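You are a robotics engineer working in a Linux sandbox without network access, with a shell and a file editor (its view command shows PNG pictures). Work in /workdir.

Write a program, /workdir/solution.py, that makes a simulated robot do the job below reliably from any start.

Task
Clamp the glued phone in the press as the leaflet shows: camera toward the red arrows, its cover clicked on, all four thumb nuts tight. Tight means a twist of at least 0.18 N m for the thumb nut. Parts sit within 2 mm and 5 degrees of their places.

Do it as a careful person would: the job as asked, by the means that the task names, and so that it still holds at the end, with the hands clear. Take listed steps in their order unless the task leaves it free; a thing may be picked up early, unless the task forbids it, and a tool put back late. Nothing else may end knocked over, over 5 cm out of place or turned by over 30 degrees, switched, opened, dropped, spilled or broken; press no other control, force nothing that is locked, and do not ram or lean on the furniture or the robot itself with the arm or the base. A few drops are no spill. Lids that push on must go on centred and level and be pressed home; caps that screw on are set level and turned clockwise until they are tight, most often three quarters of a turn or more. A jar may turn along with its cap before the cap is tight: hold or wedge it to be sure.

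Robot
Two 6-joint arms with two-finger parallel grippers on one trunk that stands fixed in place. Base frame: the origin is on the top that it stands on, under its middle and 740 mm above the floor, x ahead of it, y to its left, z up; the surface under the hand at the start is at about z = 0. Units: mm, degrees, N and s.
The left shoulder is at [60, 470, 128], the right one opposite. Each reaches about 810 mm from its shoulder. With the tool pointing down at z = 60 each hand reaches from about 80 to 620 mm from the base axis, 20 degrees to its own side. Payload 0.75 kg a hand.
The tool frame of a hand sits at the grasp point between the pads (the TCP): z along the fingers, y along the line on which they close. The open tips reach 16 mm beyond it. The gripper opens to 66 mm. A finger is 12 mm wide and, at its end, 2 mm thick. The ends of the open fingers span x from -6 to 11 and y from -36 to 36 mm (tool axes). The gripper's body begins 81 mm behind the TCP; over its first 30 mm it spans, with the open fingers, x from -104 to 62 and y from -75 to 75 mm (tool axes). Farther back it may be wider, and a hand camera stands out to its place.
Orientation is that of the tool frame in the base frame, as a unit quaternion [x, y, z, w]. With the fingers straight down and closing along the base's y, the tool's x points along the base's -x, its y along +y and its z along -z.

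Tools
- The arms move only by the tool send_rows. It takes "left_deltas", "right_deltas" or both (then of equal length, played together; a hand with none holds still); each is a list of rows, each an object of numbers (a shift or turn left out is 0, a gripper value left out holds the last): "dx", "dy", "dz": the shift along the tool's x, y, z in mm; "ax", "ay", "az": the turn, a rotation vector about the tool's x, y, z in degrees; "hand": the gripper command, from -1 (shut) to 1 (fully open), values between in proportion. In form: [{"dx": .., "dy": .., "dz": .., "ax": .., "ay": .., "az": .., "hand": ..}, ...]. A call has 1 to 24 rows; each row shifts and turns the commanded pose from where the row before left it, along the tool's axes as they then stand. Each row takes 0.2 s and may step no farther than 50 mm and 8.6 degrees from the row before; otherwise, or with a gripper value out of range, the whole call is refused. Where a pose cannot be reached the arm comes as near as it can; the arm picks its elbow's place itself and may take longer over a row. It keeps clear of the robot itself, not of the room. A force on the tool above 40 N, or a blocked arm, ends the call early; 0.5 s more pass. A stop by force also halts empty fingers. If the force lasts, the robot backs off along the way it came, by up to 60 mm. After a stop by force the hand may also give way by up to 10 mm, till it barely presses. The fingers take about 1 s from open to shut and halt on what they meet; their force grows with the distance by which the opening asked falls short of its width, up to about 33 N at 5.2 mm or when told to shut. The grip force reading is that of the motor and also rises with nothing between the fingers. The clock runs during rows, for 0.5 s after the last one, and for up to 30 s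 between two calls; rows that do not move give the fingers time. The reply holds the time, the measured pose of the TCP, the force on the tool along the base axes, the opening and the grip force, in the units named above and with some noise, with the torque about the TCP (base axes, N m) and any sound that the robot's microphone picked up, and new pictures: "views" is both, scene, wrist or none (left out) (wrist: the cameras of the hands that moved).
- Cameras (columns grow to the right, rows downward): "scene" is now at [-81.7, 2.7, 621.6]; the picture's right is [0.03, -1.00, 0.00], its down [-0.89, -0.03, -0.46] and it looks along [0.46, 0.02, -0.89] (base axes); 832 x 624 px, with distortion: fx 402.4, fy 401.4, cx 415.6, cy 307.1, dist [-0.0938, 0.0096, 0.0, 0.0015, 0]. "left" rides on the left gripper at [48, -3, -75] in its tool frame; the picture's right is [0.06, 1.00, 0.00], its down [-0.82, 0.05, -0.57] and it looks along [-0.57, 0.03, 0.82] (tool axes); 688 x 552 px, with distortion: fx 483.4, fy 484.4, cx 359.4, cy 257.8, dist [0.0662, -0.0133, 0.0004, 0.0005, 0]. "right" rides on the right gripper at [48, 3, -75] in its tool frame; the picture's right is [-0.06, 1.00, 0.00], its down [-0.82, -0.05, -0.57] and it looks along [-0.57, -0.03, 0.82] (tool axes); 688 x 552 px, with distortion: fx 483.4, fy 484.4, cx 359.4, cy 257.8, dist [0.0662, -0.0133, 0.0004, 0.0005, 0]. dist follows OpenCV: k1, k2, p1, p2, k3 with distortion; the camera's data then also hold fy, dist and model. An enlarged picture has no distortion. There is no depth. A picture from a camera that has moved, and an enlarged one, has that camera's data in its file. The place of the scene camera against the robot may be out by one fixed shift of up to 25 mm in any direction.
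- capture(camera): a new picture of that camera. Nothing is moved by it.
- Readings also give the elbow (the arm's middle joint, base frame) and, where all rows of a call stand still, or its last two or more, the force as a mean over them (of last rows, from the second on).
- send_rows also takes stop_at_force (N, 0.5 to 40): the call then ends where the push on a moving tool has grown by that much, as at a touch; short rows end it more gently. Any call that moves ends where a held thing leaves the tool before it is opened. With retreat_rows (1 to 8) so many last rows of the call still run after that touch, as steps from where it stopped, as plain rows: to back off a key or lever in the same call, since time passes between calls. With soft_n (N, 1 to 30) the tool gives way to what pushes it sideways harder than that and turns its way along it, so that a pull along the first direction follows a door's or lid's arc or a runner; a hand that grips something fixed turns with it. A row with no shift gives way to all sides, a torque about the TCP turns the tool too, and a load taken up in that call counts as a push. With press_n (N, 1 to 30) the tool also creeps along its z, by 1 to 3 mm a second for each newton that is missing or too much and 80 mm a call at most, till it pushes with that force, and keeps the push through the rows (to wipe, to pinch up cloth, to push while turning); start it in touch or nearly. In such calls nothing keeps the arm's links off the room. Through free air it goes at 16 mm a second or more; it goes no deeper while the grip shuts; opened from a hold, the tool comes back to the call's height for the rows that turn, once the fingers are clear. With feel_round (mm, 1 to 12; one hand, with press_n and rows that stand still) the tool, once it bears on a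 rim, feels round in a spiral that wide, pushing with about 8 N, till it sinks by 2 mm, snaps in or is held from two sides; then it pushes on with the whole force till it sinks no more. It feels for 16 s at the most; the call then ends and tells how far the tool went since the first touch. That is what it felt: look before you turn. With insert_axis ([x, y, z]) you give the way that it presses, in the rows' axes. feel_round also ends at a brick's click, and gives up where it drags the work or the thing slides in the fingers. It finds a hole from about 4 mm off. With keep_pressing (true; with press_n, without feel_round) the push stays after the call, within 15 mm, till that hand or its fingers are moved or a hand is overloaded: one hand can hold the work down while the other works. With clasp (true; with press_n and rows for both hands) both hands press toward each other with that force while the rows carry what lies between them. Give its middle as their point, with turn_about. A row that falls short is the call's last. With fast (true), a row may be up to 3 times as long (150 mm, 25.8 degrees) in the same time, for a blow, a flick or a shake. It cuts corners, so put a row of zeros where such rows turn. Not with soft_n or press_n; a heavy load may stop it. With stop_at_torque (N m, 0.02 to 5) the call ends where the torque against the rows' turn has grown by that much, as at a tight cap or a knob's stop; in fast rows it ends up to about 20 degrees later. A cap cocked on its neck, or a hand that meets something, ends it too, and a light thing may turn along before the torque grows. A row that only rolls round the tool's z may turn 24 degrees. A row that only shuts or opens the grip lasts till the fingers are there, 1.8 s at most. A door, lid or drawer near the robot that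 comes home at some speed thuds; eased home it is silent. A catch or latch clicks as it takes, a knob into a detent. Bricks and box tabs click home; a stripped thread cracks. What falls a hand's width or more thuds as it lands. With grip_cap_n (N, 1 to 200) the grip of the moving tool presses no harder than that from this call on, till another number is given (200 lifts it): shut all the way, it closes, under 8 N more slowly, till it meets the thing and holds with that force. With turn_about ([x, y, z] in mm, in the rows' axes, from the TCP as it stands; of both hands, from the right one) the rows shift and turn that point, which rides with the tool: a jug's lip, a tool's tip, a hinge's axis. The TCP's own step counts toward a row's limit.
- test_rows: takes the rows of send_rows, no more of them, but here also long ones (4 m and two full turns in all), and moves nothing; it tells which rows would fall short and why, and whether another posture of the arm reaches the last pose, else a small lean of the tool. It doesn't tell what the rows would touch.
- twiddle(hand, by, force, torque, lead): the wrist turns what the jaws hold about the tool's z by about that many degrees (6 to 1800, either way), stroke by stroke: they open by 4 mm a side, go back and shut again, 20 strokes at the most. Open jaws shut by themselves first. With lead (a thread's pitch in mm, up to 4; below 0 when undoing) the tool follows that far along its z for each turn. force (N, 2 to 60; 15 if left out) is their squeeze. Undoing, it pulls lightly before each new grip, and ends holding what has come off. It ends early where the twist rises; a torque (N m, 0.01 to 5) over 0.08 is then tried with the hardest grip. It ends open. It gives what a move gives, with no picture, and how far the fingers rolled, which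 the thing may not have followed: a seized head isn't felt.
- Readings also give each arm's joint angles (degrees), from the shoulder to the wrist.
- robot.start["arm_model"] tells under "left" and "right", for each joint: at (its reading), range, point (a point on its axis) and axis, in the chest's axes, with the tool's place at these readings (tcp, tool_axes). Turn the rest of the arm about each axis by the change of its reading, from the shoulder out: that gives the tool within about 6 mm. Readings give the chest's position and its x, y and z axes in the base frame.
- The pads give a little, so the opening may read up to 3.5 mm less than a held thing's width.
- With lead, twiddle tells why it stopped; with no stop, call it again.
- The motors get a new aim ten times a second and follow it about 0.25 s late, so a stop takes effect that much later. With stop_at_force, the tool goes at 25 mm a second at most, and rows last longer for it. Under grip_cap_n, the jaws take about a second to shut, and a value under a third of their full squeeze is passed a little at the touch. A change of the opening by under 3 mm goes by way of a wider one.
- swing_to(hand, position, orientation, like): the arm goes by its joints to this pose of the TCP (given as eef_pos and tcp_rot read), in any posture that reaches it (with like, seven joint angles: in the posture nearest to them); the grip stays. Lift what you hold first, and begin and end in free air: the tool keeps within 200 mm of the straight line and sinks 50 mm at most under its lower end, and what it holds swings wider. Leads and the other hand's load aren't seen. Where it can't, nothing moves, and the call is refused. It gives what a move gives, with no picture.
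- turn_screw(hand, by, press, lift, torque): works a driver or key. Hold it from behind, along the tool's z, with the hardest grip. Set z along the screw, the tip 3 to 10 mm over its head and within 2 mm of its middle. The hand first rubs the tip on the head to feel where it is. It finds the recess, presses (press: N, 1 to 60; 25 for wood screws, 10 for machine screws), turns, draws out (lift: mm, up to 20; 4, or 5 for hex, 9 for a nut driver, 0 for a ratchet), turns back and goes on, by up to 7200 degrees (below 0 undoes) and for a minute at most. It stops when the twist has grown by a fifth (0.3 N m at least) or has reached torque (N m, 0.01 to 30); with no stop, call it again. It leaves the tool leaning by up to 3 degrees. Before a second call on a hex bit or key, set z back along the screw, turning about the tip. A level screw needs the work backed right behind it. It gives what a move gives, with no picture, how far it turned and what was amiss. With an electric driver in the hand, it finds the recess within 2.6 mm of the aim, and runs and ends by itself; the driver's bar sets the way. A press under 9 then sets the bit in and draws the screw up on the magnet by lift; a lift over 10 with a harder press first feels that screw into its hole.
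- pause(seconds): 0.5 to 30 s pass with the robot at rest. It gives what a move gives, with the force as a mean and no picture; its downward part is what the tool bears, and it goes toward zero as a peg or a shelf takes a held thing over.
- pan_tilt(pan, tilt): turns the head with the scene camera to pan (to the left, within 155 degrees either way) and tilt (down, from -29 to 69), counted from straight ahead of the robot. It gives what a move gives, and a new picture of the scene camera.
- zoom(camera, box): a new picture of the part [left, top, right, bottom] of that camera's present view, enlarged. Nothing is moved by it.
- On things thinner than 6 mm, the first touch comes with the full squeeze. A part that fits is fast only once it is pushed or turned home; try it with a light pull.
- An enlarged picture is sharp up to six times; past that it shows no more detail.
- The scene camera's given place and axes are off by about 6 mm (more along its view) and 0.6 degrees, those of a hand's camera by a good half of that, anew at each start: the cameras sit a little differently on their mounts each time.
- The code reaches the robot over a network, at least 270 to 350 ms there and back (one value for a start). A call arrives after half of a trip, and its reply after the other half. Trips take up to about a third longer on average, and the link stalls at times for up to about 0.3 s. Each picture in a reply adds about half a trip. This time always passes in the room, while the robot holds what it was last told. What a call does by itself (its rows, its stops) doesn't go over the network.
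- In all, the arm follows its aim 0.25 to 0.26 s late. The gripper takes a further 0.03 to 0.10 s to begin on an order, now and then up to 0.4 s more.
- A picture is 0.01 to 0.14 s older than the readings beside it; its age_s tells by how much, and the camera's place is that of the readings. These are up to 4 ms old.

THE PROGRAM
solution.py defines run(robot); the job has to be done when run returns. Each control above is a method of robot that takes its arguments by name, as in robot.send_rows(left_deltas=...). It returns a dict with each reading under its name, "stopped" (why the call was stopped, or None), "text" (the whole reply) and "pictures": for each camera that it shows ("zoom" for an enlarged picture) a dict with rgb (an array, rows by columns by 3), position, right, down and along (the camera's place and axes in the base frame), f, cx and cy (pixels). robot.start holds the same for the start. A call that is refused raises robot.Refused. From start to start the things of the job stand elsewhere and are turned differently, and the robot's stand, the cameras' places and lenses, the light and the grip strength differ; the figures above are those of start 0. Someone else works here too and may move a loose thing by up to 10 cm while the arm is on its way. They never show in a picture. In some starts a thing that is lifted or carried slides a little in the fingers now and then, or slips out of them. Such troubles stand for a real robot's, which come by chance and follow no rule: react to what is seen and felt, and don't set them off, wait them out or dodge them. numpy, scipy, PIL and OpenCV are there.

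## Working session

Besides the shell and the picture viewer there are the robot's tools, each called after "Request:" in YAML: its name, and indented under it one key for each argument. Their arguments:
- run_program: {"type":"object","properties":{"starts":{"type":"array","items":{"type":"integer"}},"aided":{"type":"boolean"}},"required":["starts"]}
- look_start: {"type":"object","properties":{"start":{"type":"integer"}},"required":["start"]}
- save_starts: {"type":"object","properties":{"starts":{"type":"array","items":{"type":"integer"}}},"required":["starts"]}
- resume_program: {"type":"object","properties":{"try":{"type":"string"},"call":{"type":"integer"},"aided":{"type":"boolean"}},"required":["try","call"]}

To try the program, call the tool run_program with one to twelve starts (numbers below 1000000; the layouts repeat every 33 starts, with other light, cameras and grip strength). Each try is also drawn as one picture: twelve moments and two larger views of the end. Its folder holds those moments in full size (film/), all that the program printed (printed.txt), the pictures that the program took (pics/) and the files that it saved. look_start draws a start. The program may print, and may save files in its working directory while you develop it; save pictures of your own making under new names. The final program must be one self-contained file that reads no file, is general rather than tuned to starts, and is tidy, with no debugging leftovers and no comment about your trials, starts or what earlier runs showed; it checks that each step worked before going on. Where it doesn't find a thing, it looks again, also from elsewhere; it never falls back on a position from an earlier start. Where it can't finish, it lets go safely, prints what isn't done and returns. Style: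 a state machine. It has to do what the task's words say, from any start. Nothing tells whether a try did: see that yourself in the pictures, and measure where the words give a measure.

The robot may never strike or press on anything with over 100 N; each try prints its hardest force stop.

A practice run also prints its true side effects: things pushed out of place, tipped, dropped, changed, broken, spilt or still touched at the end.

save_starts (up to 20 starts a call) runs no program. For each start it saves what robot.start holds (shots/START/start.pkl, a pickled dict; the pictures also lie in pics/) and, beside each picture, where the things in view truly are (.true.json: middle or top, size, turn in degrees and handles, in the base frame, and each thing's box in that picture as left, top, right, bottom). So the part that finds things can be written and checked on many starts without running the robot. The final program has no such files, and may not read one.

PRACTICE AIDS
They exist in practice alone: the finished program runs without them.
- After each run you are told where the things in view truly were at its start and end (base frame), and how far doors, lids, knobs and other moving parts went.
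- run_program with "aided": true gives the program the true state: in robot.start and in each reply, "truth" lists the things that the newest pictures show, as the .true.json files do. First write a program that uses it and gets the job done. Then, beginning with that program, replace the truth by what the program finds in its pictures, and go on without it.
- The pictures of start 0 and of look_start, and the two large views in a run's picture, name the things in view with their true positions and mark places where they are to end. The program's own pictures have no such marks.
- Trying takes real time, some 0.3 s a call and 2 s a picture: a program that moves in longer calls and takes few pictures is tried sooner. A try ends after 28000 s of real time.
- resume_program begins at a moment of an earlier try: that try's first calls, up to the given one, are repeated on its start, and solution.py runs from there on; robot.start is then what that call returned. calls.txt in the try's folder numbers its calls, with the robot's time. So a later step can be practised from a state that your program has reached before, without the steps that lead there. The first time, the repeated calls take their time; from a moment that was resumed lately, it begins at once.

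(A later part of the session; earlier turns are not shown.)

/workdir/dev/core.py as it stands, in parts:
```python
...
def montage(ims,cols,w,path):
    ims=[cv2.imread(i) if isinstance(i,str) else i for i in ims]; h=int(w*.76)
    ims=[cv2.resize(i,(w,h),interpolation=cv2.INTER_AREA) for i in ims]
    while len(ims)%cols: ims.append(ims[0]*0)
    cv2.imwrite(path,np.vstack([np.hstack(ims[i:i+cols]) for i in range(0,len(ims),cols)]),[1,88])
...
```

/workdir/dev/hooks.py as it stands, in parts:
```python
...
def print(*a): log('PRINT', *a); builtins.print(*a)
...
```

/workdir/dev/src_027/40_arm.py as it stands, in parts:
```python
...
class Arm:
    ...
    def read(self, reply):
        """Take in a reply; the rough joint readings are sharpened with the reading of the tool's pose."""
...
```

Request:
run_program:
  starts: [64,65,66,69,70,71,76,78,80,86,89,93]

```text
start 64: the program ran to its end; ended at 1542 s after 730 calls; force stops 0; side effects: none; picture: runs/027_start64/film.png
truly, at the start (base frame, mm): green press pad middle [263.0, 117.0, 17.0], turned -90.0 degrees; glued phone middle [407.0, 117.0, 18.0], turned -90.0 degrees; orange press pad middle [444.0, 262.0, 11.0], turned 171.0 degrees; press bar middle [343.0, -224.0, 11.0], turned 109.0 degrees; press bar middle [463.0, -95.0, 11.0], turned -79.0 degrees; stop sleeve middle [193.0, -140.0, 18.0], turned 95.0 degrees; buffer ring middle [197.0, 56.0, 10.0], turned -169.0 degrees; stop sleeve middle [136.0, -5.0, 12.0], turned 36.0 degrees; buffer ring middle [430.0, 19.0, 10.0], turned -101.0 degrees; stop sleeve middle [425.0, -318.0, 18.0], turned -165.0 degrees; buffer ring middle [225.0, -121.0, 10.0], turned 73.0 degrees; stop sleeve middle [86.0, -298.0, 12.0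], turned -87.0 degrees; buffer ring middle [180.0, -308.0, 4.0], turned -116.0 degrees; white phone cover middle [263.0, 220.0, 15.0], turned -90.0 degrees; thumb nut middle [154.0, 56.0, 7.0], turned -65.0 degrees; thumb nut middle [107.0, -160.0, 7.0], turned -3.0 degrees
truly, at the end (base frame, mm): green press pad middle [310.0, -24.0, 19.0], turned 90.0 degrees; glued phone middle [310.0, -24.0, 26.0], turned -90.0 degrees; orange press pad middle [309.0, -24.0, 35.0], turned 90.0 degrees; press bar middle [274.0, -25.0, 46.0], turned 90.0 degrees; press bar middle [344.0, -23.0, 46.0], turned 90.0 degrees; stop sleeve middle [345.0, 24.0, 28.0], turned -24.0 degrees; buffer ring middle [273.0, 24.0, 55.0], turned 161.0 degrees; stop sleeve middle [274.0, 23.0, 28.0], turned 48.0 degrees; buffer ring middle [345.0, 24.0, 55.0], turned -155.0 degrees; stop sleeve middle [274.0, -72.0, 28.0], turned -125.0 degrees; buffer ring middle [345.0, -72.0, 55.0], turned 55.0 degrees; stop sleeve middle [345.0, -72.0, 28.0], turned 168.0 degrees; buffer ring middle [275.0, -73.0, 55.0], turned 129.0 degrees; white phone cover middle [310.0, -24.0, 30.0], turned -90.0 degrees; thumb nut middle [274.0, 23.0, 66.0], turned -74.0 degrees; thumb nut middle [344.0, 24.0, 66.0], turned 127.0 degrees
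Setback in insert: the right arm stopped: stopped in row 1 (right hand): the held thing left the tool; the commanded pose is now the measured one.
Done: the phone is clamped and all four nuts are tight.

start 65: the program ran to its end; ended at 883 s after 528 calls; force stops 0; side effects: none; picture: runs/027_start65/film.png
truly, at the start (base frame, mm): green press pad middle [263.0, 167.0, 17.0], turned -90.0 degrees; glued phone middle [407.0, 167.0, 18.0], turned -90.0 degrees; orange press pad middle [401.0, 307.0, 11.0], turned 7.0 degrees; press bar middle [465.0, 42.0, 11.0], turned 92.0 degrees; press bar middle [411.0, -147.0, 11.0], turned 56.0 degrees; stop sleeve middle [475.0, -289.0, 12.0], turned 66.0 degrees; buffer ring middle [109.0, -133.0, 4.0], turned 165.0 degrees; stop sleeve middle [153.0, -18.0, 12.0], turned 35.0 degrees; buffer ring middle [152.0, -58.0, 4.0], turned -150.0 degrees; stop sleeve middle [103.0, -183.0, 12.0], turned 122.0 degrees; buffer ring middle [198.0, -326.0, 4.0], turned -4.0 degrees; stop sleeve middle [174.0, -121.0, 12.0], turned -7.0 degrees; buffer ring middle [111.0, 115.0, 4.0], turned 69.0 degrees; white phone cover middle [263.0, 270.0, 15.0], turned -90.0 degrees; thumb nut middle [156.0, 133.0, 7.0], turned -92.0 degrees; thumb nut middle [200.0, -165.0, 13.0], turned 174.0 degrees
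truly, at the end (base frame, mm): green press pad middle [310.0, 25.0, 19.0], turned -90.0 degrees; glued phone middle [310.0, 24.0, 26.0], turned -90.0 degrees; orange press pad middle [310.0, 25.0, 35.0], turned 90.0 degrees; press bar middle [345.0, 25.0, 46.0], turned 90.0 degrees; press bar middle [275.0, 25.0, 46.0], turned 90.0 degrees; stop sleeve middle [275.0, -23.0, 28.0], turned 114.0 degrees; buffer ring middle [345.0, -23.0, 55.0], turned 155.0 degrees; stop sleeve middle [345.0, 73.0, 28.0], turned 37.0 degrees; buffer ring middle [275.0, 72.0, 55.0], turned -129.0 degrees; stop sleeve middle [345.0, -23.0, 28.0], turned -112.0 degrees; buffer ring middle [275.0, -24.0, 55.0], turned -97.0 degrees; stop sleeve middle [275.0, 73.0, 28.0], turned -159.0 degrees; buffer ring middle [345.0, 73.0, 55.0], turned 73.0 degrees; white phone cover middle [310.0, 24.0, 30.0], turned -90.0 degrees; thumb nut middle [345.0, 73.0, 72.0], turned -88.0 degrees; thumb nut middle [200.0, -165.0, 13.0], turned 174.0 degrees
ver: the left arm stopped: a row was out of reach.
Setback in recover: the left arm stopped: a row was out of reach.
Setback in recover: the left arm stopped: a row was out of reach.
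Setback in recover: the left arm stopped: a row was out of reach.
Setback in recover: the left arm stopped: a row was out of reach.
Setback in recover: the left arm stopped: a row was out of reach.
Setback in recover: the left arm stopped: a row was out of reach.
Setback in recover: the left arm stopped: a row was out of reach.
Setback in recover: the left arm stopped: a row was out of reach.
Setback in recover: the left arm stopped: a row was out of reach.
Setback in recover: the left arm stopped: a row was out of reach.
Setback in recover: the left arm stopped: a row was out of reach.
Setback in recover: the left arm stopped: a row was out of reach.
Setback in recover: the left arm stopped: a row was out of reach.
Setback in recover: the left arm stopped: a row was out of reach.
Setback in recover: the left arm stopped: a row was out of reach.
Setback in recover: the left arm stopped: a row was out of reach.
Setback in recover: the left arm stopped: a row was out of reach.
Setback in recover: the left arm stopped: a row was out of reach.
Setback in recover: the left arm stopped: a row was out of reach.
Setback in recover: the left arm stopped: a row was out of reach.
Setback in recover: the left arm stopped: a row was out of reach.
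Setback in recover: the left arm stopped: a row was out of reach.
Setback in recover: the left arm stopped: a row was out of reach.
Setback in recover: the left arm stopped: a row was out of reach.
Setback in recover: the left arm stopped: a row was out of reach.
Setback in recover: the left arm stopped: a row was out of reach.
Setback in recover: the left arm stopped: a row was out of reach.
Setback in recover: the left arm stopped: a row was out of reach.
Setback in recover: the left arm stopped: a row was out of reach.
Setback in recover: the left arm stopped: a row was out of reach.
Setback in recover: the left arm stopped: a row was out of reach.
Setback in recover: the left arm stopped: a row was out of reach.
Setback while giving up: the left arm stopped: a row was out of reach.
Setback while giving up: the left arm stopped: a row was out of reach.
Setback while giving up: the left arm stopped: a row was out of reach.
Not done: nut not in place, nut not in place, nut not in place, nut not tight, nut not tight, nut not tight, nut not tight.

start 66: the program ran to its end; ended at 1503 s after 763 calls; force stops 0; side effects: none; picture: runs/027_start66/film.png
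truly, at the start (base frame, mm): green press pad middle [263.0, 117.0, 17.0], turned -90.0 degrees; glued phone middle [407.0, 117.0, 18.0], turned -90.0 degrees; orange press pad middle [490.0, 254.0, 10.0], turned 84.0 degrees; press bar middle [389.0, -211.0, 11.0], turned -90.0 degrees; press bar middle [445.0, -211.0, 11.0], turned -90.0 degrees; stop sleeve middle [183.0, -212.0, 12.0], turned 98.0 degrees; buffer ring middle [478.0, -296.0, 10.0], turned -71.0 degrees; stop sleeve middle [430.0, -58.0, 18.0], turned 70.0 degrees; buffer ring middle [450.0, -113.0, 10.0], turned -58.0 degrees; stop sleeve middle [61.0, -196.0, 12.0], turned -11.0 degrees; buffer ring middle [335.0, -284.0, 10.0], turned -169.0 degrees; stop sleeve middle [182.0, -137.0, 12.0], turned -5.0 degrees; buffer ring middle [125.0, -138.0, 4.0], turned 147.0 degrees; white phone cover middle [263.0, 220.0, 15.0], turned -90.0 degrees; thumb nut middle [107.0, 5.0, 7.0], turned -178.0 degrees; thumb nut middle [172.0, -7.0, 7.0], turned 22.0 degrees
truly, at the end (base frame, mm): green press pad middle [309.0, -25.0, 19.0], turned -89.0 degrees; glued phone middle [310.0, -25.0, 26.0], turned -89.0 degrees; orange press pad middle [310.0, -25.0, 35.0], turned 91.0 degrees; press bar middle [345.0, -24.0, 46.0], turned -89.0 degrees; press bar middle [274.0, -26.0, 46.0], turned -89.0 degrees; stop sleeve middle [275.0, -74.0, 28.0], turned 84.0 degrees; buffer ring middle [275.0, -74.0, 55.0], turned -8.0 degrees; stop sleeve middle [274.0, 23.0, 28.0], turned 24.0 degrees; buffer ring middle [273.0, 22.0, 55.0], turned -107.0 degrees; stop sleeve middle [345.0, -72.0, 28.0], turned -39.0 degrees; buffer ring middle [346.0, -72.0, 55.0], turned -126.0 degrees; stop sleeve middle [344.0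, 24.0, 28.0], turned -156.0 degrees; buffer ring middle [344.0, 23.0, 55.0], turned -36.0 degrees; white phone cover middle [310.0, -25.0, 30.0], turned -89.0 degrees; thumb nut middle [274.0, 22.0, 66.0], turned 144.0 degrees; thumb nut middle [344.0, 24.0, 66.0], turned -69.0 degrees
Setback in draw_up: the nut resists above its ring.
Setback in draw_up: the hand's camera does not make out the press.
Done: the phone is clamped and all four nuts are tight.

start 69: the program ran to its end; ended at 1480 s after 721 calls; force stops 0; side effects: none; picture: runs/027_start69/film.png
truly, at the start (base frame, mm): green press pad middle [263.0, 167.0, 17.0], turned -90.0 degrees; glued phone middle [407.0, 167.0, 18.0], turned -90.0 degrees; orange press pad middle [431.0, 314.0, 11.0], turned -123.0 degrees; press bar middle [386.0, -128.0, 11.0], turned -100.0 degrees; press bar middle [445.0, -161.0, 11.0], turned -90.0 degrees; stop sleeve middle [183.0, -300.0, 12.0], turned 87.0 degrees; buffer ring middle [257.0, -179.0, 10.0], turned 26.0 degrees; stop sleeve middle [157.0, 125.0, 12.0], turned 148.0 degrees; buffer ring middle [468.0, 2.0, 10.0], turned -148.0 degrees; stop sleeve middle [202.0, 7.0, 18.0], turned -28.0 degrees; buffer ring middle [318.0, -128.0, 10.0], turned -143.0 degrees; stop sleeve middle [479.0, -214.0, 18.0], turned 180.0 degrees; buffer ring middle [93.0, -137.0, 4.0], turned 85.0 degrees; white phone cover middle [263.0, 270.0, 15.0], turned -90.0 degrees; thumb nut middle [336.0, -209.0, 13.0], turned 19.0 degrees; thumb nut middle [423.0, 27.0, 13.0], turned 69.0 degrees
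truly, at the end (base frame, mm): green press pad middle [309.0, 25.0, 19.0], turned -91.0 degrees; glued phone middle [310.0, 25.0, 26.0], turned -91.0 degrees; orange press pad middle [309.0, 26.0, 35.0], turned -90.0 degrees; press bar middle [345.0, 24.0, 46.0], turned -91.0 degrees; press bar middle [274.0, 26.0, 46.0], turned -91.0 degrees; stop sleeve middle [273.0, -22.0, 28.0], turned 144.0 degrees; buffer ring middle [274.0, -22.0, 55.0], turned 82.0 degrees; stop sleeve middle [275.0, 73.0, 28.0], turned 156.0 degrees; buffer ring middle [276.0, 73.0, 55.0], turned -142.0 degrees; stop sleeve middle [346.0, 72.0, 28.0], turned -34.0 degrees; buffer ring middle [345.0, 73.0, 55.0], turned -125.0 degrees; stop sleeve middle [344.0, -23.0, 28.0], turned -108.0 degrees; buffer ring middle [344.0, -23.0, 55.0], turned 73.0 degrees; white phone cover middle [310.0, 25.0, 30.0], turned -91.0 degrees; thumb nut middle [274.0, -22.0, 66.0], turned 15.0 degrees; thumb nut middle [275.0, 74.0, 66.0], turned 29.0 degrees
Done: the phone is clamped and all four nuts are tight.

start 70: the program ran to its end; ended at 1664 s after 811 calls; force stops 0; side effects: none; picture: runs/027_start70/film.png
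truly, at the start (base frame, mm): green press pad middle [263.0, 117.0, 17.0], turned -90.0 degrees; glued phone middle [407.0, 117.0, 18.0], turned -90.0 degrees; orange press pad middle [466.0, 239.0, 11.0], turned 77.0 degrees; press bar middle [313.0, -229.0, 11.0], turned -76.0 degrees; press bar middle [445.0, -211.0, 11.0], turned -90.0 degrees; stop sleeve middle [183.0, -204.0, 12.0], turned -83.0 degrees; buffer ring middle [425.0, -119.0, 10.0], turned 150.0 degrees; stop sleeve middle [238.0, -252.0, 18.0], turned 176.0 degrees; buffer ring middle [427.0, -385.0, 4.0], turned -171.0 degrees; stop sleeve middle [158.0, -351.0, 12.0], turned 121.0 degrees; buffer ring middle [181.0, 10.0, 7.0], turned 162.0 degrees; stop sleeve middle [198.0, -254.0, 18.0], turned 31.0 degrees; buffer ring middle [93.0, -103.0, 4.0], turned 76.0 degrees; white phone cover middle [263.0, 220.0, 15.0], turned -90.0 degrees; thumb nut middle [88.0, -341.0, 7.0], turned 173.0 degrees; thumb nut middle [119.0, -162.0, 7.0], turned -102.0 degrees
truly, at the end (base frame, mm): green press pad middle [310.0, -25.0, 19.0], turned 89.0 degrees; glued phone middle [310.0, -26.0, 26.0], turned -91.0 degrees; orange press pad middle [310.0, -25.0, 35.0], turned 89.0 degrees; press bar middle [274.0, -25.0, 46.0], turned -91.0 degrees; press bar middle [345.0, -26.0, 46.0], turned -91.0 degrees; stop sleeve middle [275.0, 23.0, 28.0], turned -147.0 degrees; buffer ring middle [345.0, -74.0, 55.0], turned -175.0 degrees; stop sleeve middle [344.0, -74.0, 28.0], turned -174.0 degrees; buffer ring middle [274.0, -72.0, 55.0], turned -114.0 degrees; stop sleeve middle [274.0, -73.0, 28.0], turned 4.0 degrees; buffer ring middle [276.0, 24.0, 55.0], turned 150.0 degrees; stop sleeve middle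 [346.0, 23.0, 28.0], turned -114.0 degrees; buffer ring middle [346.0, 22.0, 55.0], turned 109.0 degrees; white phone cover middle [310.0, -26.0, 30.0], turned -91.0 degrees; thumb nut middle [274.0, -73.0, 66.0], turned 8.0 degrees; thumb nut middle [276.0, 23.0, 66.0], turned 165.0 degrees
Setback in check: the orange pad does not sit in its place.
Setback in fetch: the fingers did not close on the orange pad.
Setback in fetch: the ring does not lie as it was seen.
Done: the phone is clamped and all four nuts are tight.

start 71: the program ran to its end; ended at 1523 s after 763 calls; force stops 0; side effects: none; picture: runs/027_start71/film.png
truly, at the start (base frame, mm): green press pad middle [263.0, 167.0, 17.0], turned -90.0 degrees; glued phone middle [407.0, 167.0, 18.0], turned -90.0 degrees; orange press pad middle [383.0, 290.0, 11.0], turned 2.0 degrees; press bar middle [389.0, -161.0, 11.0], turned -90.0 degrees; press bar middle [445.0, -161.0, 11.0], turned -90.0 degrees; stop sleeve middle [182.0, -99.0, 12.0], turned -135.0 degrees; buffer ring middle [130.0, -155.0, 4.0], turned -36.0 degrees; stop sleeve middle [211.0, -342.0, 12.0], turned -129.0 degrees; buffer ring middle [459.0, 22.0, 10.0], turned -174.0 degrees; stop sleeve middle [172.0, -154.0, 7.0], turned -90.0 degrees; buffer ring middle [86.0, -86.0, 4.0], turned -150.0 degrees; stop sleeve middle [192.0, 8.0, 18.0], turned 176.0 degrees; buffer ring middle [427.0, -43.0, 10.0], turned 16.0 degrees; white phone cover middle [263.0, 270.0, 15.0], turned -90.0 degrees; thumb nut middle [66.0, -203.0, 7.0], turned 58.0 degrees; thumb nut middle [135.0, -57.0, 7.0], turned -28.0 degrees
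truly, at the end (base frame, mm): green press pad middle [306.0, 21.0, 19.0], turned -93.0 degrees; glued phone middle [306.0, 21.0, 26.0], turned -93.0 degrees; orange press pad middle [306.0, 21.0, 35.0], turned 87.0 degrees; press bar middle [340.0, 19.0, 46.0], turned -93.0 degrees; press bar middle [271.0, 22.0, 46.0], turned -94.0 degrees; stop sleeve middle [343.0, 67.0, 28.0], turned -130.0 degrees; buffer ring middle [268.0, -25.0, 55.0], turned -55.0 degrees; stop sleeve middle [268.0, -25.0, 28.0], turned 131.0 degrees; buffer ring middle [274.0, 70.0, 55.0], turned -175.0 degrees; stop sleeve middle [338.0, -29.0, 28.0], turned -17.0 degrees; buffer ring middle [339.0, -28.0, 55.0], turned -177.0 degrees; stop sleeve middle [274.0, 72.0, 28.0], turned -175.0 degrees; buffer ring middle [343.0, 68.0, 55.0], turned 42.0 degrees; white phone cover middle [306.0, 21.0, 30.0], turned -93.0 degrees; thumb nut middle [269.0, -25.0, 66.0], turned 1.0 degrees; thumb nut middle [274.0, 71.0, 66.0], turned -14.0 degrees
Setback in run_down: the right arm stopped: stopped in row 5 (right hand): the held thing left the tool; the commanded pose is now the measured one.
Done: the phone is clamped and all four nuts are tight.

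start 76: the program ran to its end; ended at 1486 s after 743 calls; force stops 0; side effects: none; picture: runs/027_start76/film.png
truly, at the start (base frame, mm): green press pad middle [263.0, 167.0, 17.0], turned -90.0 degrees; glued phone middle [407.0, 167.0, 18.0], turned -90.0 degrees; orange press pad middle [428.0, 332.0, 10.0], turned -92.0 degrees; press bar middle [389.0, -161.0, 11.0], turned -90.0 degrees; press bar middle [445.0, -161.0, 11.0], turned -90.0 degrees; stop sleeve middle [352.0, -153.0, 18.0], turned 91.0 degrees; buffer ring middle [257.0, -124.0, 10.0], turned 38.0 degrees; stop sleeve middle [144.0, 159.0, 12.0], turned -8.0 degrees; buffer ring middle [80.0, -2.0, 4.0], turned -145.0 degrees; stop sleeve middle [313.0, -200.0, 18.0], turned 106.0 degrees; buffer ring middle [161.0, 72.0, 4.0], turned 163.0 degrees; stop sleeve middle [172.0, -84.0, 12.0], turned -8.0 degrees; buffer ring middle [446.0, -250.0, 10.0], turned 35.0 degrees; white phone cover middle [263.0, 270.0, 15.0], turned -90.0 degrees; thumb nut middle [402.0, -247.0, 13.0], turned 88.0 degrees; thumb nut middle [188.0, -274.0, 10.0], turned 67.0 degrees
truly, at the end (base frame, mm): green press pad middle [310.0, 26.0, 19.0], turned -91.0 degrees; glued phone middle [311.0, 25.0, 26.0], turned -91.0 degrees; orange press pad middle [310.0, 25.0, 35.0], turned -91.0 degrees; press bar middle [345.0, 25.0, 46.0], turned -91.0 degrees; press bar middle [276.0, 26.0, 46.0], turned -91.0 degrees; stop sleeve middle [345.0, -23.0, 28.0], turned 105.0 degrees; buffer ring middle [345.0, -23.0, 55.0], turned -5.0 degrees; stop sleeve middle [276.0, 74.0, 28.0], turned 7.0 degrees; buffer ring middle [346.0, 74.0, 55.0], turned 173.0 degrees; stop sleeve middle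 [274.0, -22.0, 28.0], turned 117.0 degrees; buffer ring middle [276.0, 74.0, 55.0], turned 174.0 degrees; stop sleeve middle [346.0, 73.0, 28.0], turned 34.0 degrees; buffer ring middle [274.0, -22.0, 55.0], turned 126.0 degrees; white phone cover middle [311.0, 25.0, 30.0], turned -91.0 degrees; thumb nut middle [345.0, -23.0, 66.0], turned 111.0 degrees; thumb nut middle [275.0, -22.0, 66.0], turned -118.0 degrees
Setback in fetch: the sleeve does not lie as it was seen.
Done: the phone is clamped and all four nuts are tight.

start 78: the program ran to its end; ended at 1473 s after 715 calls; force stops 0; side effects: none; picture: runs/027_start78/film.png
truly, at the start (base frame, mm): green press pad middle [263.0, 217.0, 17.0], turned -90.0 degrees; glued phone middle [407.0, 217.0, 18.0], turned -90.0 degrees; orange press pad middle [425.0, 378.0, 11.0], turned -107.0 degrees; press bar middle [389.0, -111.0, 11.0], turned -90.0 degrees; press bar middle [449.0, -157.0, 11.0], turned -106.0 degrees; stop sleeve middle [451.0, -16.0, 18.0], turned -97.0 degrees; buffer ring middle [445.0, 135.0, 10.0], turned 34.0 degrees; stop sleeve middle [260.0, -63.0, 18.0], turned 115.0 degrees; buffer ring middle [83.0, -112.0, 4.0], turned 139.0 degrees; stop sleeve middle [279.0, -148.0, 18.0], turned 169.0 degrees; buffer ring middle [430.0, -61.0, 10.0], turned -78.0 degrees; stop sleeve middle [125.0, 161.0, 12.0], turned 31.0 degrees; buffer ring middle [184.0, -91.0, 8.0], turned -11.0 degrees; white phone cover middle [263.0, 320.0, 15.0], turned -90.0 degrees; thumb nut middle [283.0, -205.0, 13.0], turned 58.0 degrees; thumb nut middle [431.0, 45.0, 13.0], turned 68.0 degrees
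truly, at the end (base frame, mm): green press pad middle [309.0, 79.0, 19.0], turned -90.0 degrees; glued phone middle [310.0, 79.0, 26.0], turned -90.0 degrees; orange press pad middle [309.0, 80.0, 35.0], turned -90.0 degrees; press bar middle [274.0, 79.0, 46.0], turned -90.0 degrees; press bar middle [344.0, 79.0, 46.0], turned -90.0 degrees; stop sleeve middle [345.0, 127.0, 28.0], turned -77.0 degrees; buffer ring middle [274.0, 127.0, 55.0], turned 20.0 degrees; stop sleeve middle [345.0, 31.0, 28.0], turned 131.0 degrees; buffer ring middle [274.0, 31.0, 55.0], turned 111.0 degrees; stop sleeve middle [274.0, 31.0, 28.0], turned 171.0 degrees; buffer ring middle [344.0, 127.0, 55.0], turned -38.0 degrees; stop sleeve middle [274.0, 127.0, 28.0], turned 52.0 degrees; buffer ring middle [344.0, 31.0, 55.0], turned -167.0 degrees; white phone cover middle [310.0, 79.0, 30.0], turned -90.0 degrees; thumb nut middle [274.0, 31.0, 66.0], turned 41.0 degrees; thumb nut middle [274.0, 127.0, 66.0], turned 32.0 degrees
Done: the phone is clamped and all four nuts are tight.

start 80: the program ran to its end; ended at 1458 s after 690 calls; force stops 0; side effects: none; picture: runs/027_start80/film.png
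truly, at the start (base frame, mm): green press pad middle [263.0, 167.0, 17.0], turned -90.0 degrees; glued phone middle [407.0, 167.0, 18.0], turned -90.0 degrees; orange press pad middle [403.0, 294.0, 11.0], turned -60.0 degrees; press bar middle [389.0, -161.0, 11.0], turned -90.0 degrees; press bar middle [305.0, -162.0, 11.0], turned -179.0 degrees; stop sleeve middle [197.0, 66.0, 18.0], turned 21.0 degrees; buffer ring middle [464.0, 2.0, 10.0], turned 43.0 degrees; stop sleeve middle [112.0, 13.0, 12.0], turned -10.0 degrees; buffer ring middle [206.0, -313.0, 4.0], turned 108.0 degrees; stop sleeve middle [458.0, -59.0, 18.0], turned 90.0 degrees; buffer ring middle [290.0, -121.0, 10.0], turned -175.0 degrees; stop sleeve middle [254.0, -250.0, 18.0], turned 100.0 degrees; buffer ring middle [42.0, -175.0, 4.0], turned 21.0 degrees; white phone cover middle [263.0, 270.0, 15.0], turned -90.0 degrees; thumb nut middle [142.0, -113.0, 7.0], turned -33.0 degrees; thumb nut middle [94.0, 62.0, 7.0], turned -129.0 degrees
truly, at the end (base frame, mm): green press pad middle [309.0, 25.0, 19.0], turned -91.0 degrees; glued phone middle [309.0, 25.0, 26.0], turned -91.0 degrees; orange press pad middle [308.0, 25.0, 35.0], turned -91.0 degrees; press bar middle [344.0, 24.0, 46.0], turned -92.0 degrees; press bar middle [273.0, 27.0, 46.0], turned -92.0 degrees; stop sleeve middle [274.0, 74.0, 28.0], turned 34.0 degrees; buffer ring middle [275.0, 74.0, 55.0], turned 82.0 degrees; stop sleeve middle [345.0, 72.0, 28.0], turned -54.0 degrees; buffer ring middle [272.0, -22.0, 55.0], turned 57.0 degrees; stop sleeve middle [343.0, -24.0, 28.0], turned 140.0 degrees; buffer ring middle [346.0, 72.0, 55.0], turned -165.0 degrees; stop sleeve middle [272.0, -22.0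, 28.0], turned 138.0 degrees; buffer ring middle [343.0, -23.0, 55.0], turned 5.0 degrees; white phone cover middle [309.0, 25.0, 30.0], turned -91.0 degrees; thumb nut middle [343.0, -24.0, 66.0], turned -51.0 degrees; thumb nut middle [275.0, 74.0, 66.0], turned 164.0 degrees
Done: the phone is clamped and all four nuts are tight.

start 86: the program ran to its end; ended at 693 s after 388 calls; force stops 0; side effects: none; picture: runs/027_start86/film.png
truly, at the start (base frame, mm): green press pad middle [263.0, 167.0, 17.0], turned -90.0 degrees; glued phone middle [407.0, 167.0, 18.0], turned -90.0 degrees; orange press pad middle [471.0, 313.0, 11.0], turned 119.0 degrees; press bar middle [389.0, -161.0, 11.0], turned -90.0 degrees; press bar middle [435.0, -122.0, 11.0], turned -96.0 degrees; stop sleeve middle [476.0, -77.0, 18.0], turned -92.0 degrees; buffer ring middle [76.0, -18.0, 4.0], turned -124.0 degrees; stop sleeve middle [412.0, 86.0, 18.0], turned 112.0 degrees; buffer ring middle [353.0, -128.0, 10.0], turned -21.0 degrees; stop sleeve middle [226.0, -110.0, 18.0], turned -76.0 degrees; buffer ring middle [163.0, -24.0, 4.0], turned 134.0 degrees; stop sleeve middle [87.0, -108.0, 12.0], turned 10.0 degrees; buffer ring middle [326.0, -230.0, 10.0], turned 37.0 degrees; white phone cover middle [263.0, 270.0, 15.0], turned -90.0 degrees; thumb nut middle [152.0, 131.0, 7.0], turned -33.0 degrees; thumb nut middle [187.0, -329.0, 7.0], turned 121.0 degrees
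truly, at the end (base frame, mm): green press pad middle [311.0, 24.0, 19.0], turned -90.0 degrees; glued phone middle [311.0, 24.0, 26.0], turned -90.0 degrees; orange press pad middle [471.0, 313.0, 11.0], turned 119.0 degrees; press bar middle [389.0, -161.0, 11.0], turned -90.0 degrees; press bar middle [435.0, -122.0, 11.0], turned -96.0 degrees; stop sleeve middle [476.0, -77.0, 18.0], turned -92.0 degrees; buffer ring middle [76.0, -18.0, 4.0], turned -124.0 degrees; stop sleeve middle [412.0, 86.0, 18.0], turned 112.0 degrees; buffer ring middle [353.0, -128.0, 10.0], turned -21.0 degrees; stop sleeve middle [226.0, -110.0, 18.0], turned -76.0 degrees; buffer ring middle [163.0, -24.0, 4.0], turned 134.0 degrees; stop sleeve middle [87.0, -108.0, 12.0], turned 10.0 degrees; buffer ring middle [326.0, -230.0, 10.0], turned 38.0 degrees; white phone cover middle [311.0, 24.0, 30.0], turned 90.0 degrees; thumb nut middle [152.0, 131.0, 7.0], turned -33.0 degrees; thumb nut middle [187.0, -329.0, 7.0], turned 121.0 degrees
Setback in insert: the left arm stopped: stopped in row 13 (left hand): the held thing left the tool; the commanded pose is now the measured one.
Setback in fetch: the fingers did not close on the cover.
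Setback in search: no cover that can be taken is to be seen.
Setback in click: the cover does not click.
Setback in fetch: the fingers did not close on the cover.
Setback in fetch: the fingers did not close on the cover.
Setback in fetch: the fingers did not close on the cover.
Setback in fetch: the fingers did not close on the cover.
Setback in fetch: the fingers did not close on the cover.
Setback in fetch: the fingers did not close on the cover.
Setback in fetch: the fingers did not close on the cover.
Setback in insert: the left arm stopped: stopped in row 9 (left hand): the held thing left the tool; the commanded pose is now the measured one.
Setback in fetch: the fingers did not close on the cover.
Setback in fetch: the fingers did not close on the cover.
Not done: orange pad not in place, sleeve not in place, sleeve not in place, sleeve not in place, sleeve not in place, bar not in place, bar not in place, ring not in place, ring not in place, ring not in place, ring not in place, nut not in place, nut not in place, nut not in place, nut not in place, cover not clicked on, nut not tight, nut not tight, nut not tight, nut not tight.

start 89: the program ran to its end; ended at 1410 s after 707 calls; force stops 0; side effects: none; picture: runs/027_start89/film.png
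truly, at the start (base frame, mm): green press pad middle [263.0, 167.0, 17.0], turned -90.0 degrees; glued phone middle [407.0, 167.0, 18.0], turned -90.0 degrees; orange press pad middle [419.0, 339.0, 9.0], turned 92.0 degrees; press bar middle [389.0, -161.0, 11.0], turned -90.0 degrees; press bar middle [516.0, -220.0, 9.0], turned 174.0 degrees; stop sleeve middle [106.0, -53.0, 12.0], turned 6.0 degrees; buffer ring middle [446.0, 43.0, 10.0], turned 110.0 degrees; stop sleeve middle [380.0, 115.0, 18.0], turned -108.0 degrees; buffer ring middle [236.0, -123.0, 10.0], turned 24.0 degrees; stop sleeve middle [417.0, -50.0, 18.0], turned -40.0 degrees; buffer ring middle [367.0, -255.0, 10.0], turned -31.0 degrees; stop sleeve middle [292.0, -252.0, 18.0], turned 129.0 degrees; buffer ring middle [115.0, -113.0, 4.0], turned -27.0 degrees; white phone cover middle [263.0, 270.0, 15.0], turned -90.0 degrees; thumb nut middle [142.0, 127.0, 7.0], turned 100.0 degrees; thumb nut middle [432.0, 84.0, 13.0], turned 170.0 degrees
truly, at the end (base frame, mm): green press pad middle [310.0, 25.0, 19.0], turned -91.0 degrees; glued phone middle [310.0, 25.0, 26.0], turned -90.0 degrees; orange press pad middle [309.0, 25.0, 35.0], turned 90.0 degrees; press bar middle [345.0, 24.0, 46.0], turned -91.0 degrees; press bar middle [275.0, 25.0, 46.0], turned -91.0 degrees; stop sleeve middle [345.0, -23.0, 28.0], turned 12.0 degrees; buffer ring middle [276.0, 73.0, 55.0], turned 94.0 degrees; stop sleeve middle [276.0, 74.0, 28.0], turned -129.0 degrees; buffer ring middle [345.0, -23.0, 55.0], turned 42.0 degrees; stop sleeve middle [346.0, 73.0, 28.0], turned -9.0 degrees; buffer ring middle [274.0, -23.0, 55.0], turned -6.0 degrees; stop sleeve middle [275.0, -23.0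, 28.0], turned 149.0 degrees; buffer ring middle [346.0, 72.0, 55.0], turned -22.0 degrees; white phone cover middle [310.0, 25.0, 30.0], turned -90.0 degrees; thumb nut middle [275.0, 73.0, 66.0], turned 103.0 degrees; thumb nut middle [345.0, 73.0, 66.0], turned 113.0 degrees
Done: the phone is clamped and all four nuts are tight.

start 93: the program ran to its end; ended at 1492 s after 762 calls; force stops 0; side effects: none; picture: runs/027_start93/film.png
truly, at the start (base frame, mm): green press pad middle [263.0, 167.0, 17.0], turned -90.0 degrees; glued phone middle [407.0, 167.0, 18.0], turned -90.0 degrees; orange press pad middle [499.0, 306.0, 9.0], turned -97.0 degrees; press bar middle [64.0, -152.0, 5.0], turned 112.0 degrees; press bar middle [488.0, -232.0, 10.0], turned -168.0 degrees; stop sleeve middle [136.0, -77.0, 12.0], turned 35.0 degrees; buffer ring middle [465.0, -170.0, 10.0], turned -76.0 degrees; stop sleeve middle [153.0, 37.0, 12.0], turned -82.0 degrees; buffer ring middle [421.0, 81.0, 10.0], turned -87.0 degrees; stop sleeve middle [177.0, -355.0, 12.0], turned 19.0 degrees; buffer ring middle [229.0, -309.0, 4.0], turned 101.0 degrees; stop sleeve middle [337.0, -187.0, 18.0], turned -129.0 degrees; buffer ring middle [391.0, -115.0, 10.0], turned 127.0 degrees; white phone cover middle [263.0, 270.0, 15.0], turned -90.0 degrees; thumb nut middle [144.0, 107.0, 7.0], turned 115.0 degrees; thumb nut middle [360.0, -260.0, 13.0], turned 88.0 degrees
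truly, at the end (base frame, mm): green press pad middle [310.0, 25.0, 19.0], turned -91.0 degrees; glued phone middle [310.0, 24.0, 26.0], turned -91.0 degrees; orange press pad middle [309.0, 25.0, 35.0], turned -91.0 degrees; press bar middle [274.0, 25.0, 46.0], turned 89.0 degrees; press bar middle [345.0, 24.0, 46.0], turned -91.0 degrees; stop sleeve middle [346.0, 72.0, 28.0], turned 126.0 degrees; buffer ring middle [343.0, -23.0, 55.0], turned -95.0 degrees; stop sleeve middle [275.0, 74.0, 28.0], turned -75.0 degrees; buffer ring middle [275.0, 73.0, 55.0], turned -66.0 degrees; stop sleeve middle [273.0, -23.0, 28.0], turned -98.0 degrees; buffer ring middle [273.0, -22.0, 55.0], turned -8.0 degrees; stop sleeve middle [344.0, -23.0, 28.0], turned -103.0 degrees; buffer ring middle [345.0, 72.0, 55.0], turned 154.0 degrees; white phone cover middle [310.0, 24.0, 30.0], turned -91.0 degrees; thumb nut middle [275.0, 74.0, 66.0], turned 119.0 degrees; thumb nut middle [274.0, -22.0, 66.0], turned 100.0 degrees
Setback in fetch: the ring does not lie as it was seen.
Setback in insert: the left arm stopped: stopped in row 7 (left hand): the held thing left the tool; the commanded pose is now the measured one.
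Done: the phone is clamped and all four nuts are tight.
```

```bash
cd /workdir; ls runs/027_start65; head -12 runs/027_start65/printed.txt; sed -n '455,490p' runs/027_start65/calls.txt | cut -c1-400; ls runs/027_start65/pics | tail -8
```

```text
calls.txt
film
film.png
pics
printed.txt
solution.py
Setback in fetch: the sleeve does not lie as it was seen.
Setback in fetch: the left arm stopped: a row was out of reach.
Setback in recover: the left arm stopped: a row was out of reach.
Setback in recover: the left arm stopped: a row was out of reach.
Setback in recover: the left arm stopped: a row was out of reach.
Setback in recover: the left arm stopped: a row was out of reach.
Setback in recover: the left arm stopped: a row was out of reach.
Setback in recover: the left arm stopped: a row was out of reach.
Setback in recover: the left arm stopped: a row was out of reach.
Setback in recover: the left arm stopped: a row was out of reach.
Setback in recover: the left arm stopped: a row was out of reach.
Setback in recover: the left arm stopped: a row was out of reach.
455 803.7 s send_rows
456 804.7 s send_rows
457 805.8 s send_rows
458 806.8 s send_rows
459 807.9 s send_rows
460 809.0 s send_rows
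461 810.1 s send_rows
462 811.2 s send_rows
463 812.4 s send_rows
464 813.5 s send_rows
465 814.6 s send_rows
466 815.7 s send_rows
467 816.8 s send_rows
468 817.8 s send_rows
469 818.9 s send_rows
470 820.0 s send_rows
471 821.1 s send_rows
472 822.1 s send_rows
473 823.2 s send_rows
474 824.3 s send_rows
475 825.4 s send_rows
476 826.5 s send_rows
477 827.6 s send_rows
478 828.8 s send_rows
479 830.0 s send_rows
480 831.1 s send_rows
481 832.1 s send_rows
482 833.2 s send_rows
483 834.3 s send_rows
484 835.3 s send_rows
485 836.4 s send_rows
486 837.4 s send_rows
487 838.5 s send_rows
488 839.6 s send_rows
489 840.6 s send_rows
490 841.7 s send_rows
474_zoom.json
474_zoom.png
475_scene.json
475_scene.png
476_zoom.json
476_zoom.png
478_left.json
478_left.png
```

View /workdir/runs/027_start65/film.png

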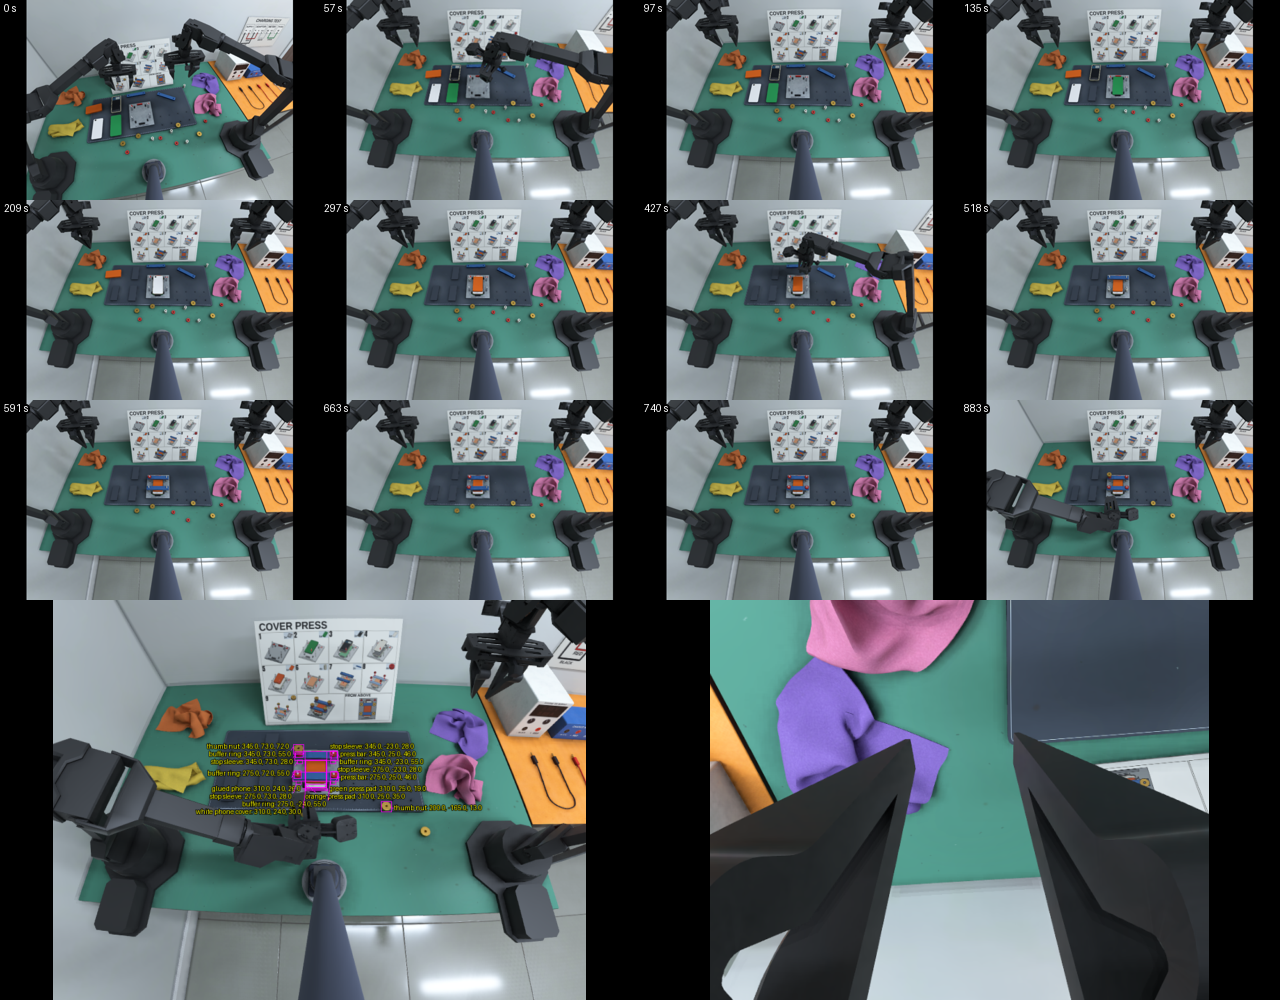

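```bash
cd /workdir && sed -n '425,456p' runs/027_start65/calls.txt | tr '\n' ';'; cat runs/027_start65/pics/478_left.json; python3 - <<'E'
exec(open('/workdir/dev/core.py').read())
montage(['runs/027_start65/pics/475_scene.png','runs/027_start65/pics/476_zoom.png','runs/027_start65/pics/478_left.png',sorted(glob.glob('runs/027_start65/film/*'))[-3]],2,640,'tmp/m.jpg')
print(sorted(glob.glob('runs/027_start65/film/*')))
E
grep -h -o "[^.;]*out of reach[^.]*" -r runs/*/log.txt | cut -c1-200 | sort | uniq -c | sort -rn | head
```

```text
425 761.4 s capture;426 763.5 s send_rows;427 764.8 s send_rows;428 766.7 s send_rows;429 768.1 s send_rows;430 770.0 s send_rows;431 774.3 s send_rows;432 774.7 s zoom;433 775.4 s zoom;434 776.2 s capture;435 776.8 s zoom;436 781.9 s send_rows;437 782.3 s capture;438 785.0 s send_rows;439 786.1 s send_rows;440 787.3 s send_rows;441 788.4 s send_rows;442 789.4 s send_rows;443 790.6 s send_rows;444 791.7 s send_rows;445 792.8 s send_rows;446 793.9 s send_rows;447 795.0 s send_rows;448 796.1 s send_rows;449 797.1 s send_rows;450 798.2 s send_rows;451 799.2 s send_rows;452 800.4 s send_rows;453 801.4 s send_rows;454 802.6 s send_rows;455 803.7 s send_rows;456 804.7 s send_rows;{"position": [145.1, 68.2, 144.0], "right": [0.9797, 0.0742, 0.1866], "down": [-0.0233, -0.8808, 0.4729], "along": [0.1995, -0.4676, -0.8611], "f": 483.4, "cx": 359.4, "cy": 257.8, "fy": 484.4, "dist": [0.0662, -0.0133, 0.0004, 0.0005, 0], "model": "radial", "age_s": 0.026}['runs/027_start65/film/00_0s.png', 'runs/027_start65/film/01_57s.png', 'runs/027_start65/film/02_97s.png', 'runs/027_start65/film/03_135s.png', 'runs/027_start65/film/04_209s.png', 'runs/027_start65/film/05_297s.png', 'runs/027_start65/film/06_427s.png', 'runs/027_start65/film/07_518s.png', 'runs/027_start65/film/08_591s.png',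 'runs/027_start65/film/09_663s.png', 'runs/027_start65/film/10_740s.png', 'runs/027_start65/film/11_883s.png']
     28 [396 802s] PRINT Setback in recover: a pose is out of reach
      3 [396 802s] PRINT Setback while giving up: a pose is out of reach
      1 [899 2079s] VERIFY failed the right arm stopped: a row was out of reach
      1 [835 1792s] VERIFY failed the right arm stopped: a row was out of reach
      1 [830 1776s] VERIFY failed the right arm stopped: a row was out of reach
      1 [770 1633s] VERIFY failed the right arm stopped: a row was out of reach
      1 [770 1626s] VERIFY failed the right arm stopped: a row was out of reach
      1 [740 1557s] VERIFY failed the right arm stopped: a row was out of reach
      1 [473 890s] PRINT Setback in recover: the right arm stopped: a row was out of reach
      1 [471 888s] PRINT Setback in recover: the right arm stopped: a row was out of reach
```

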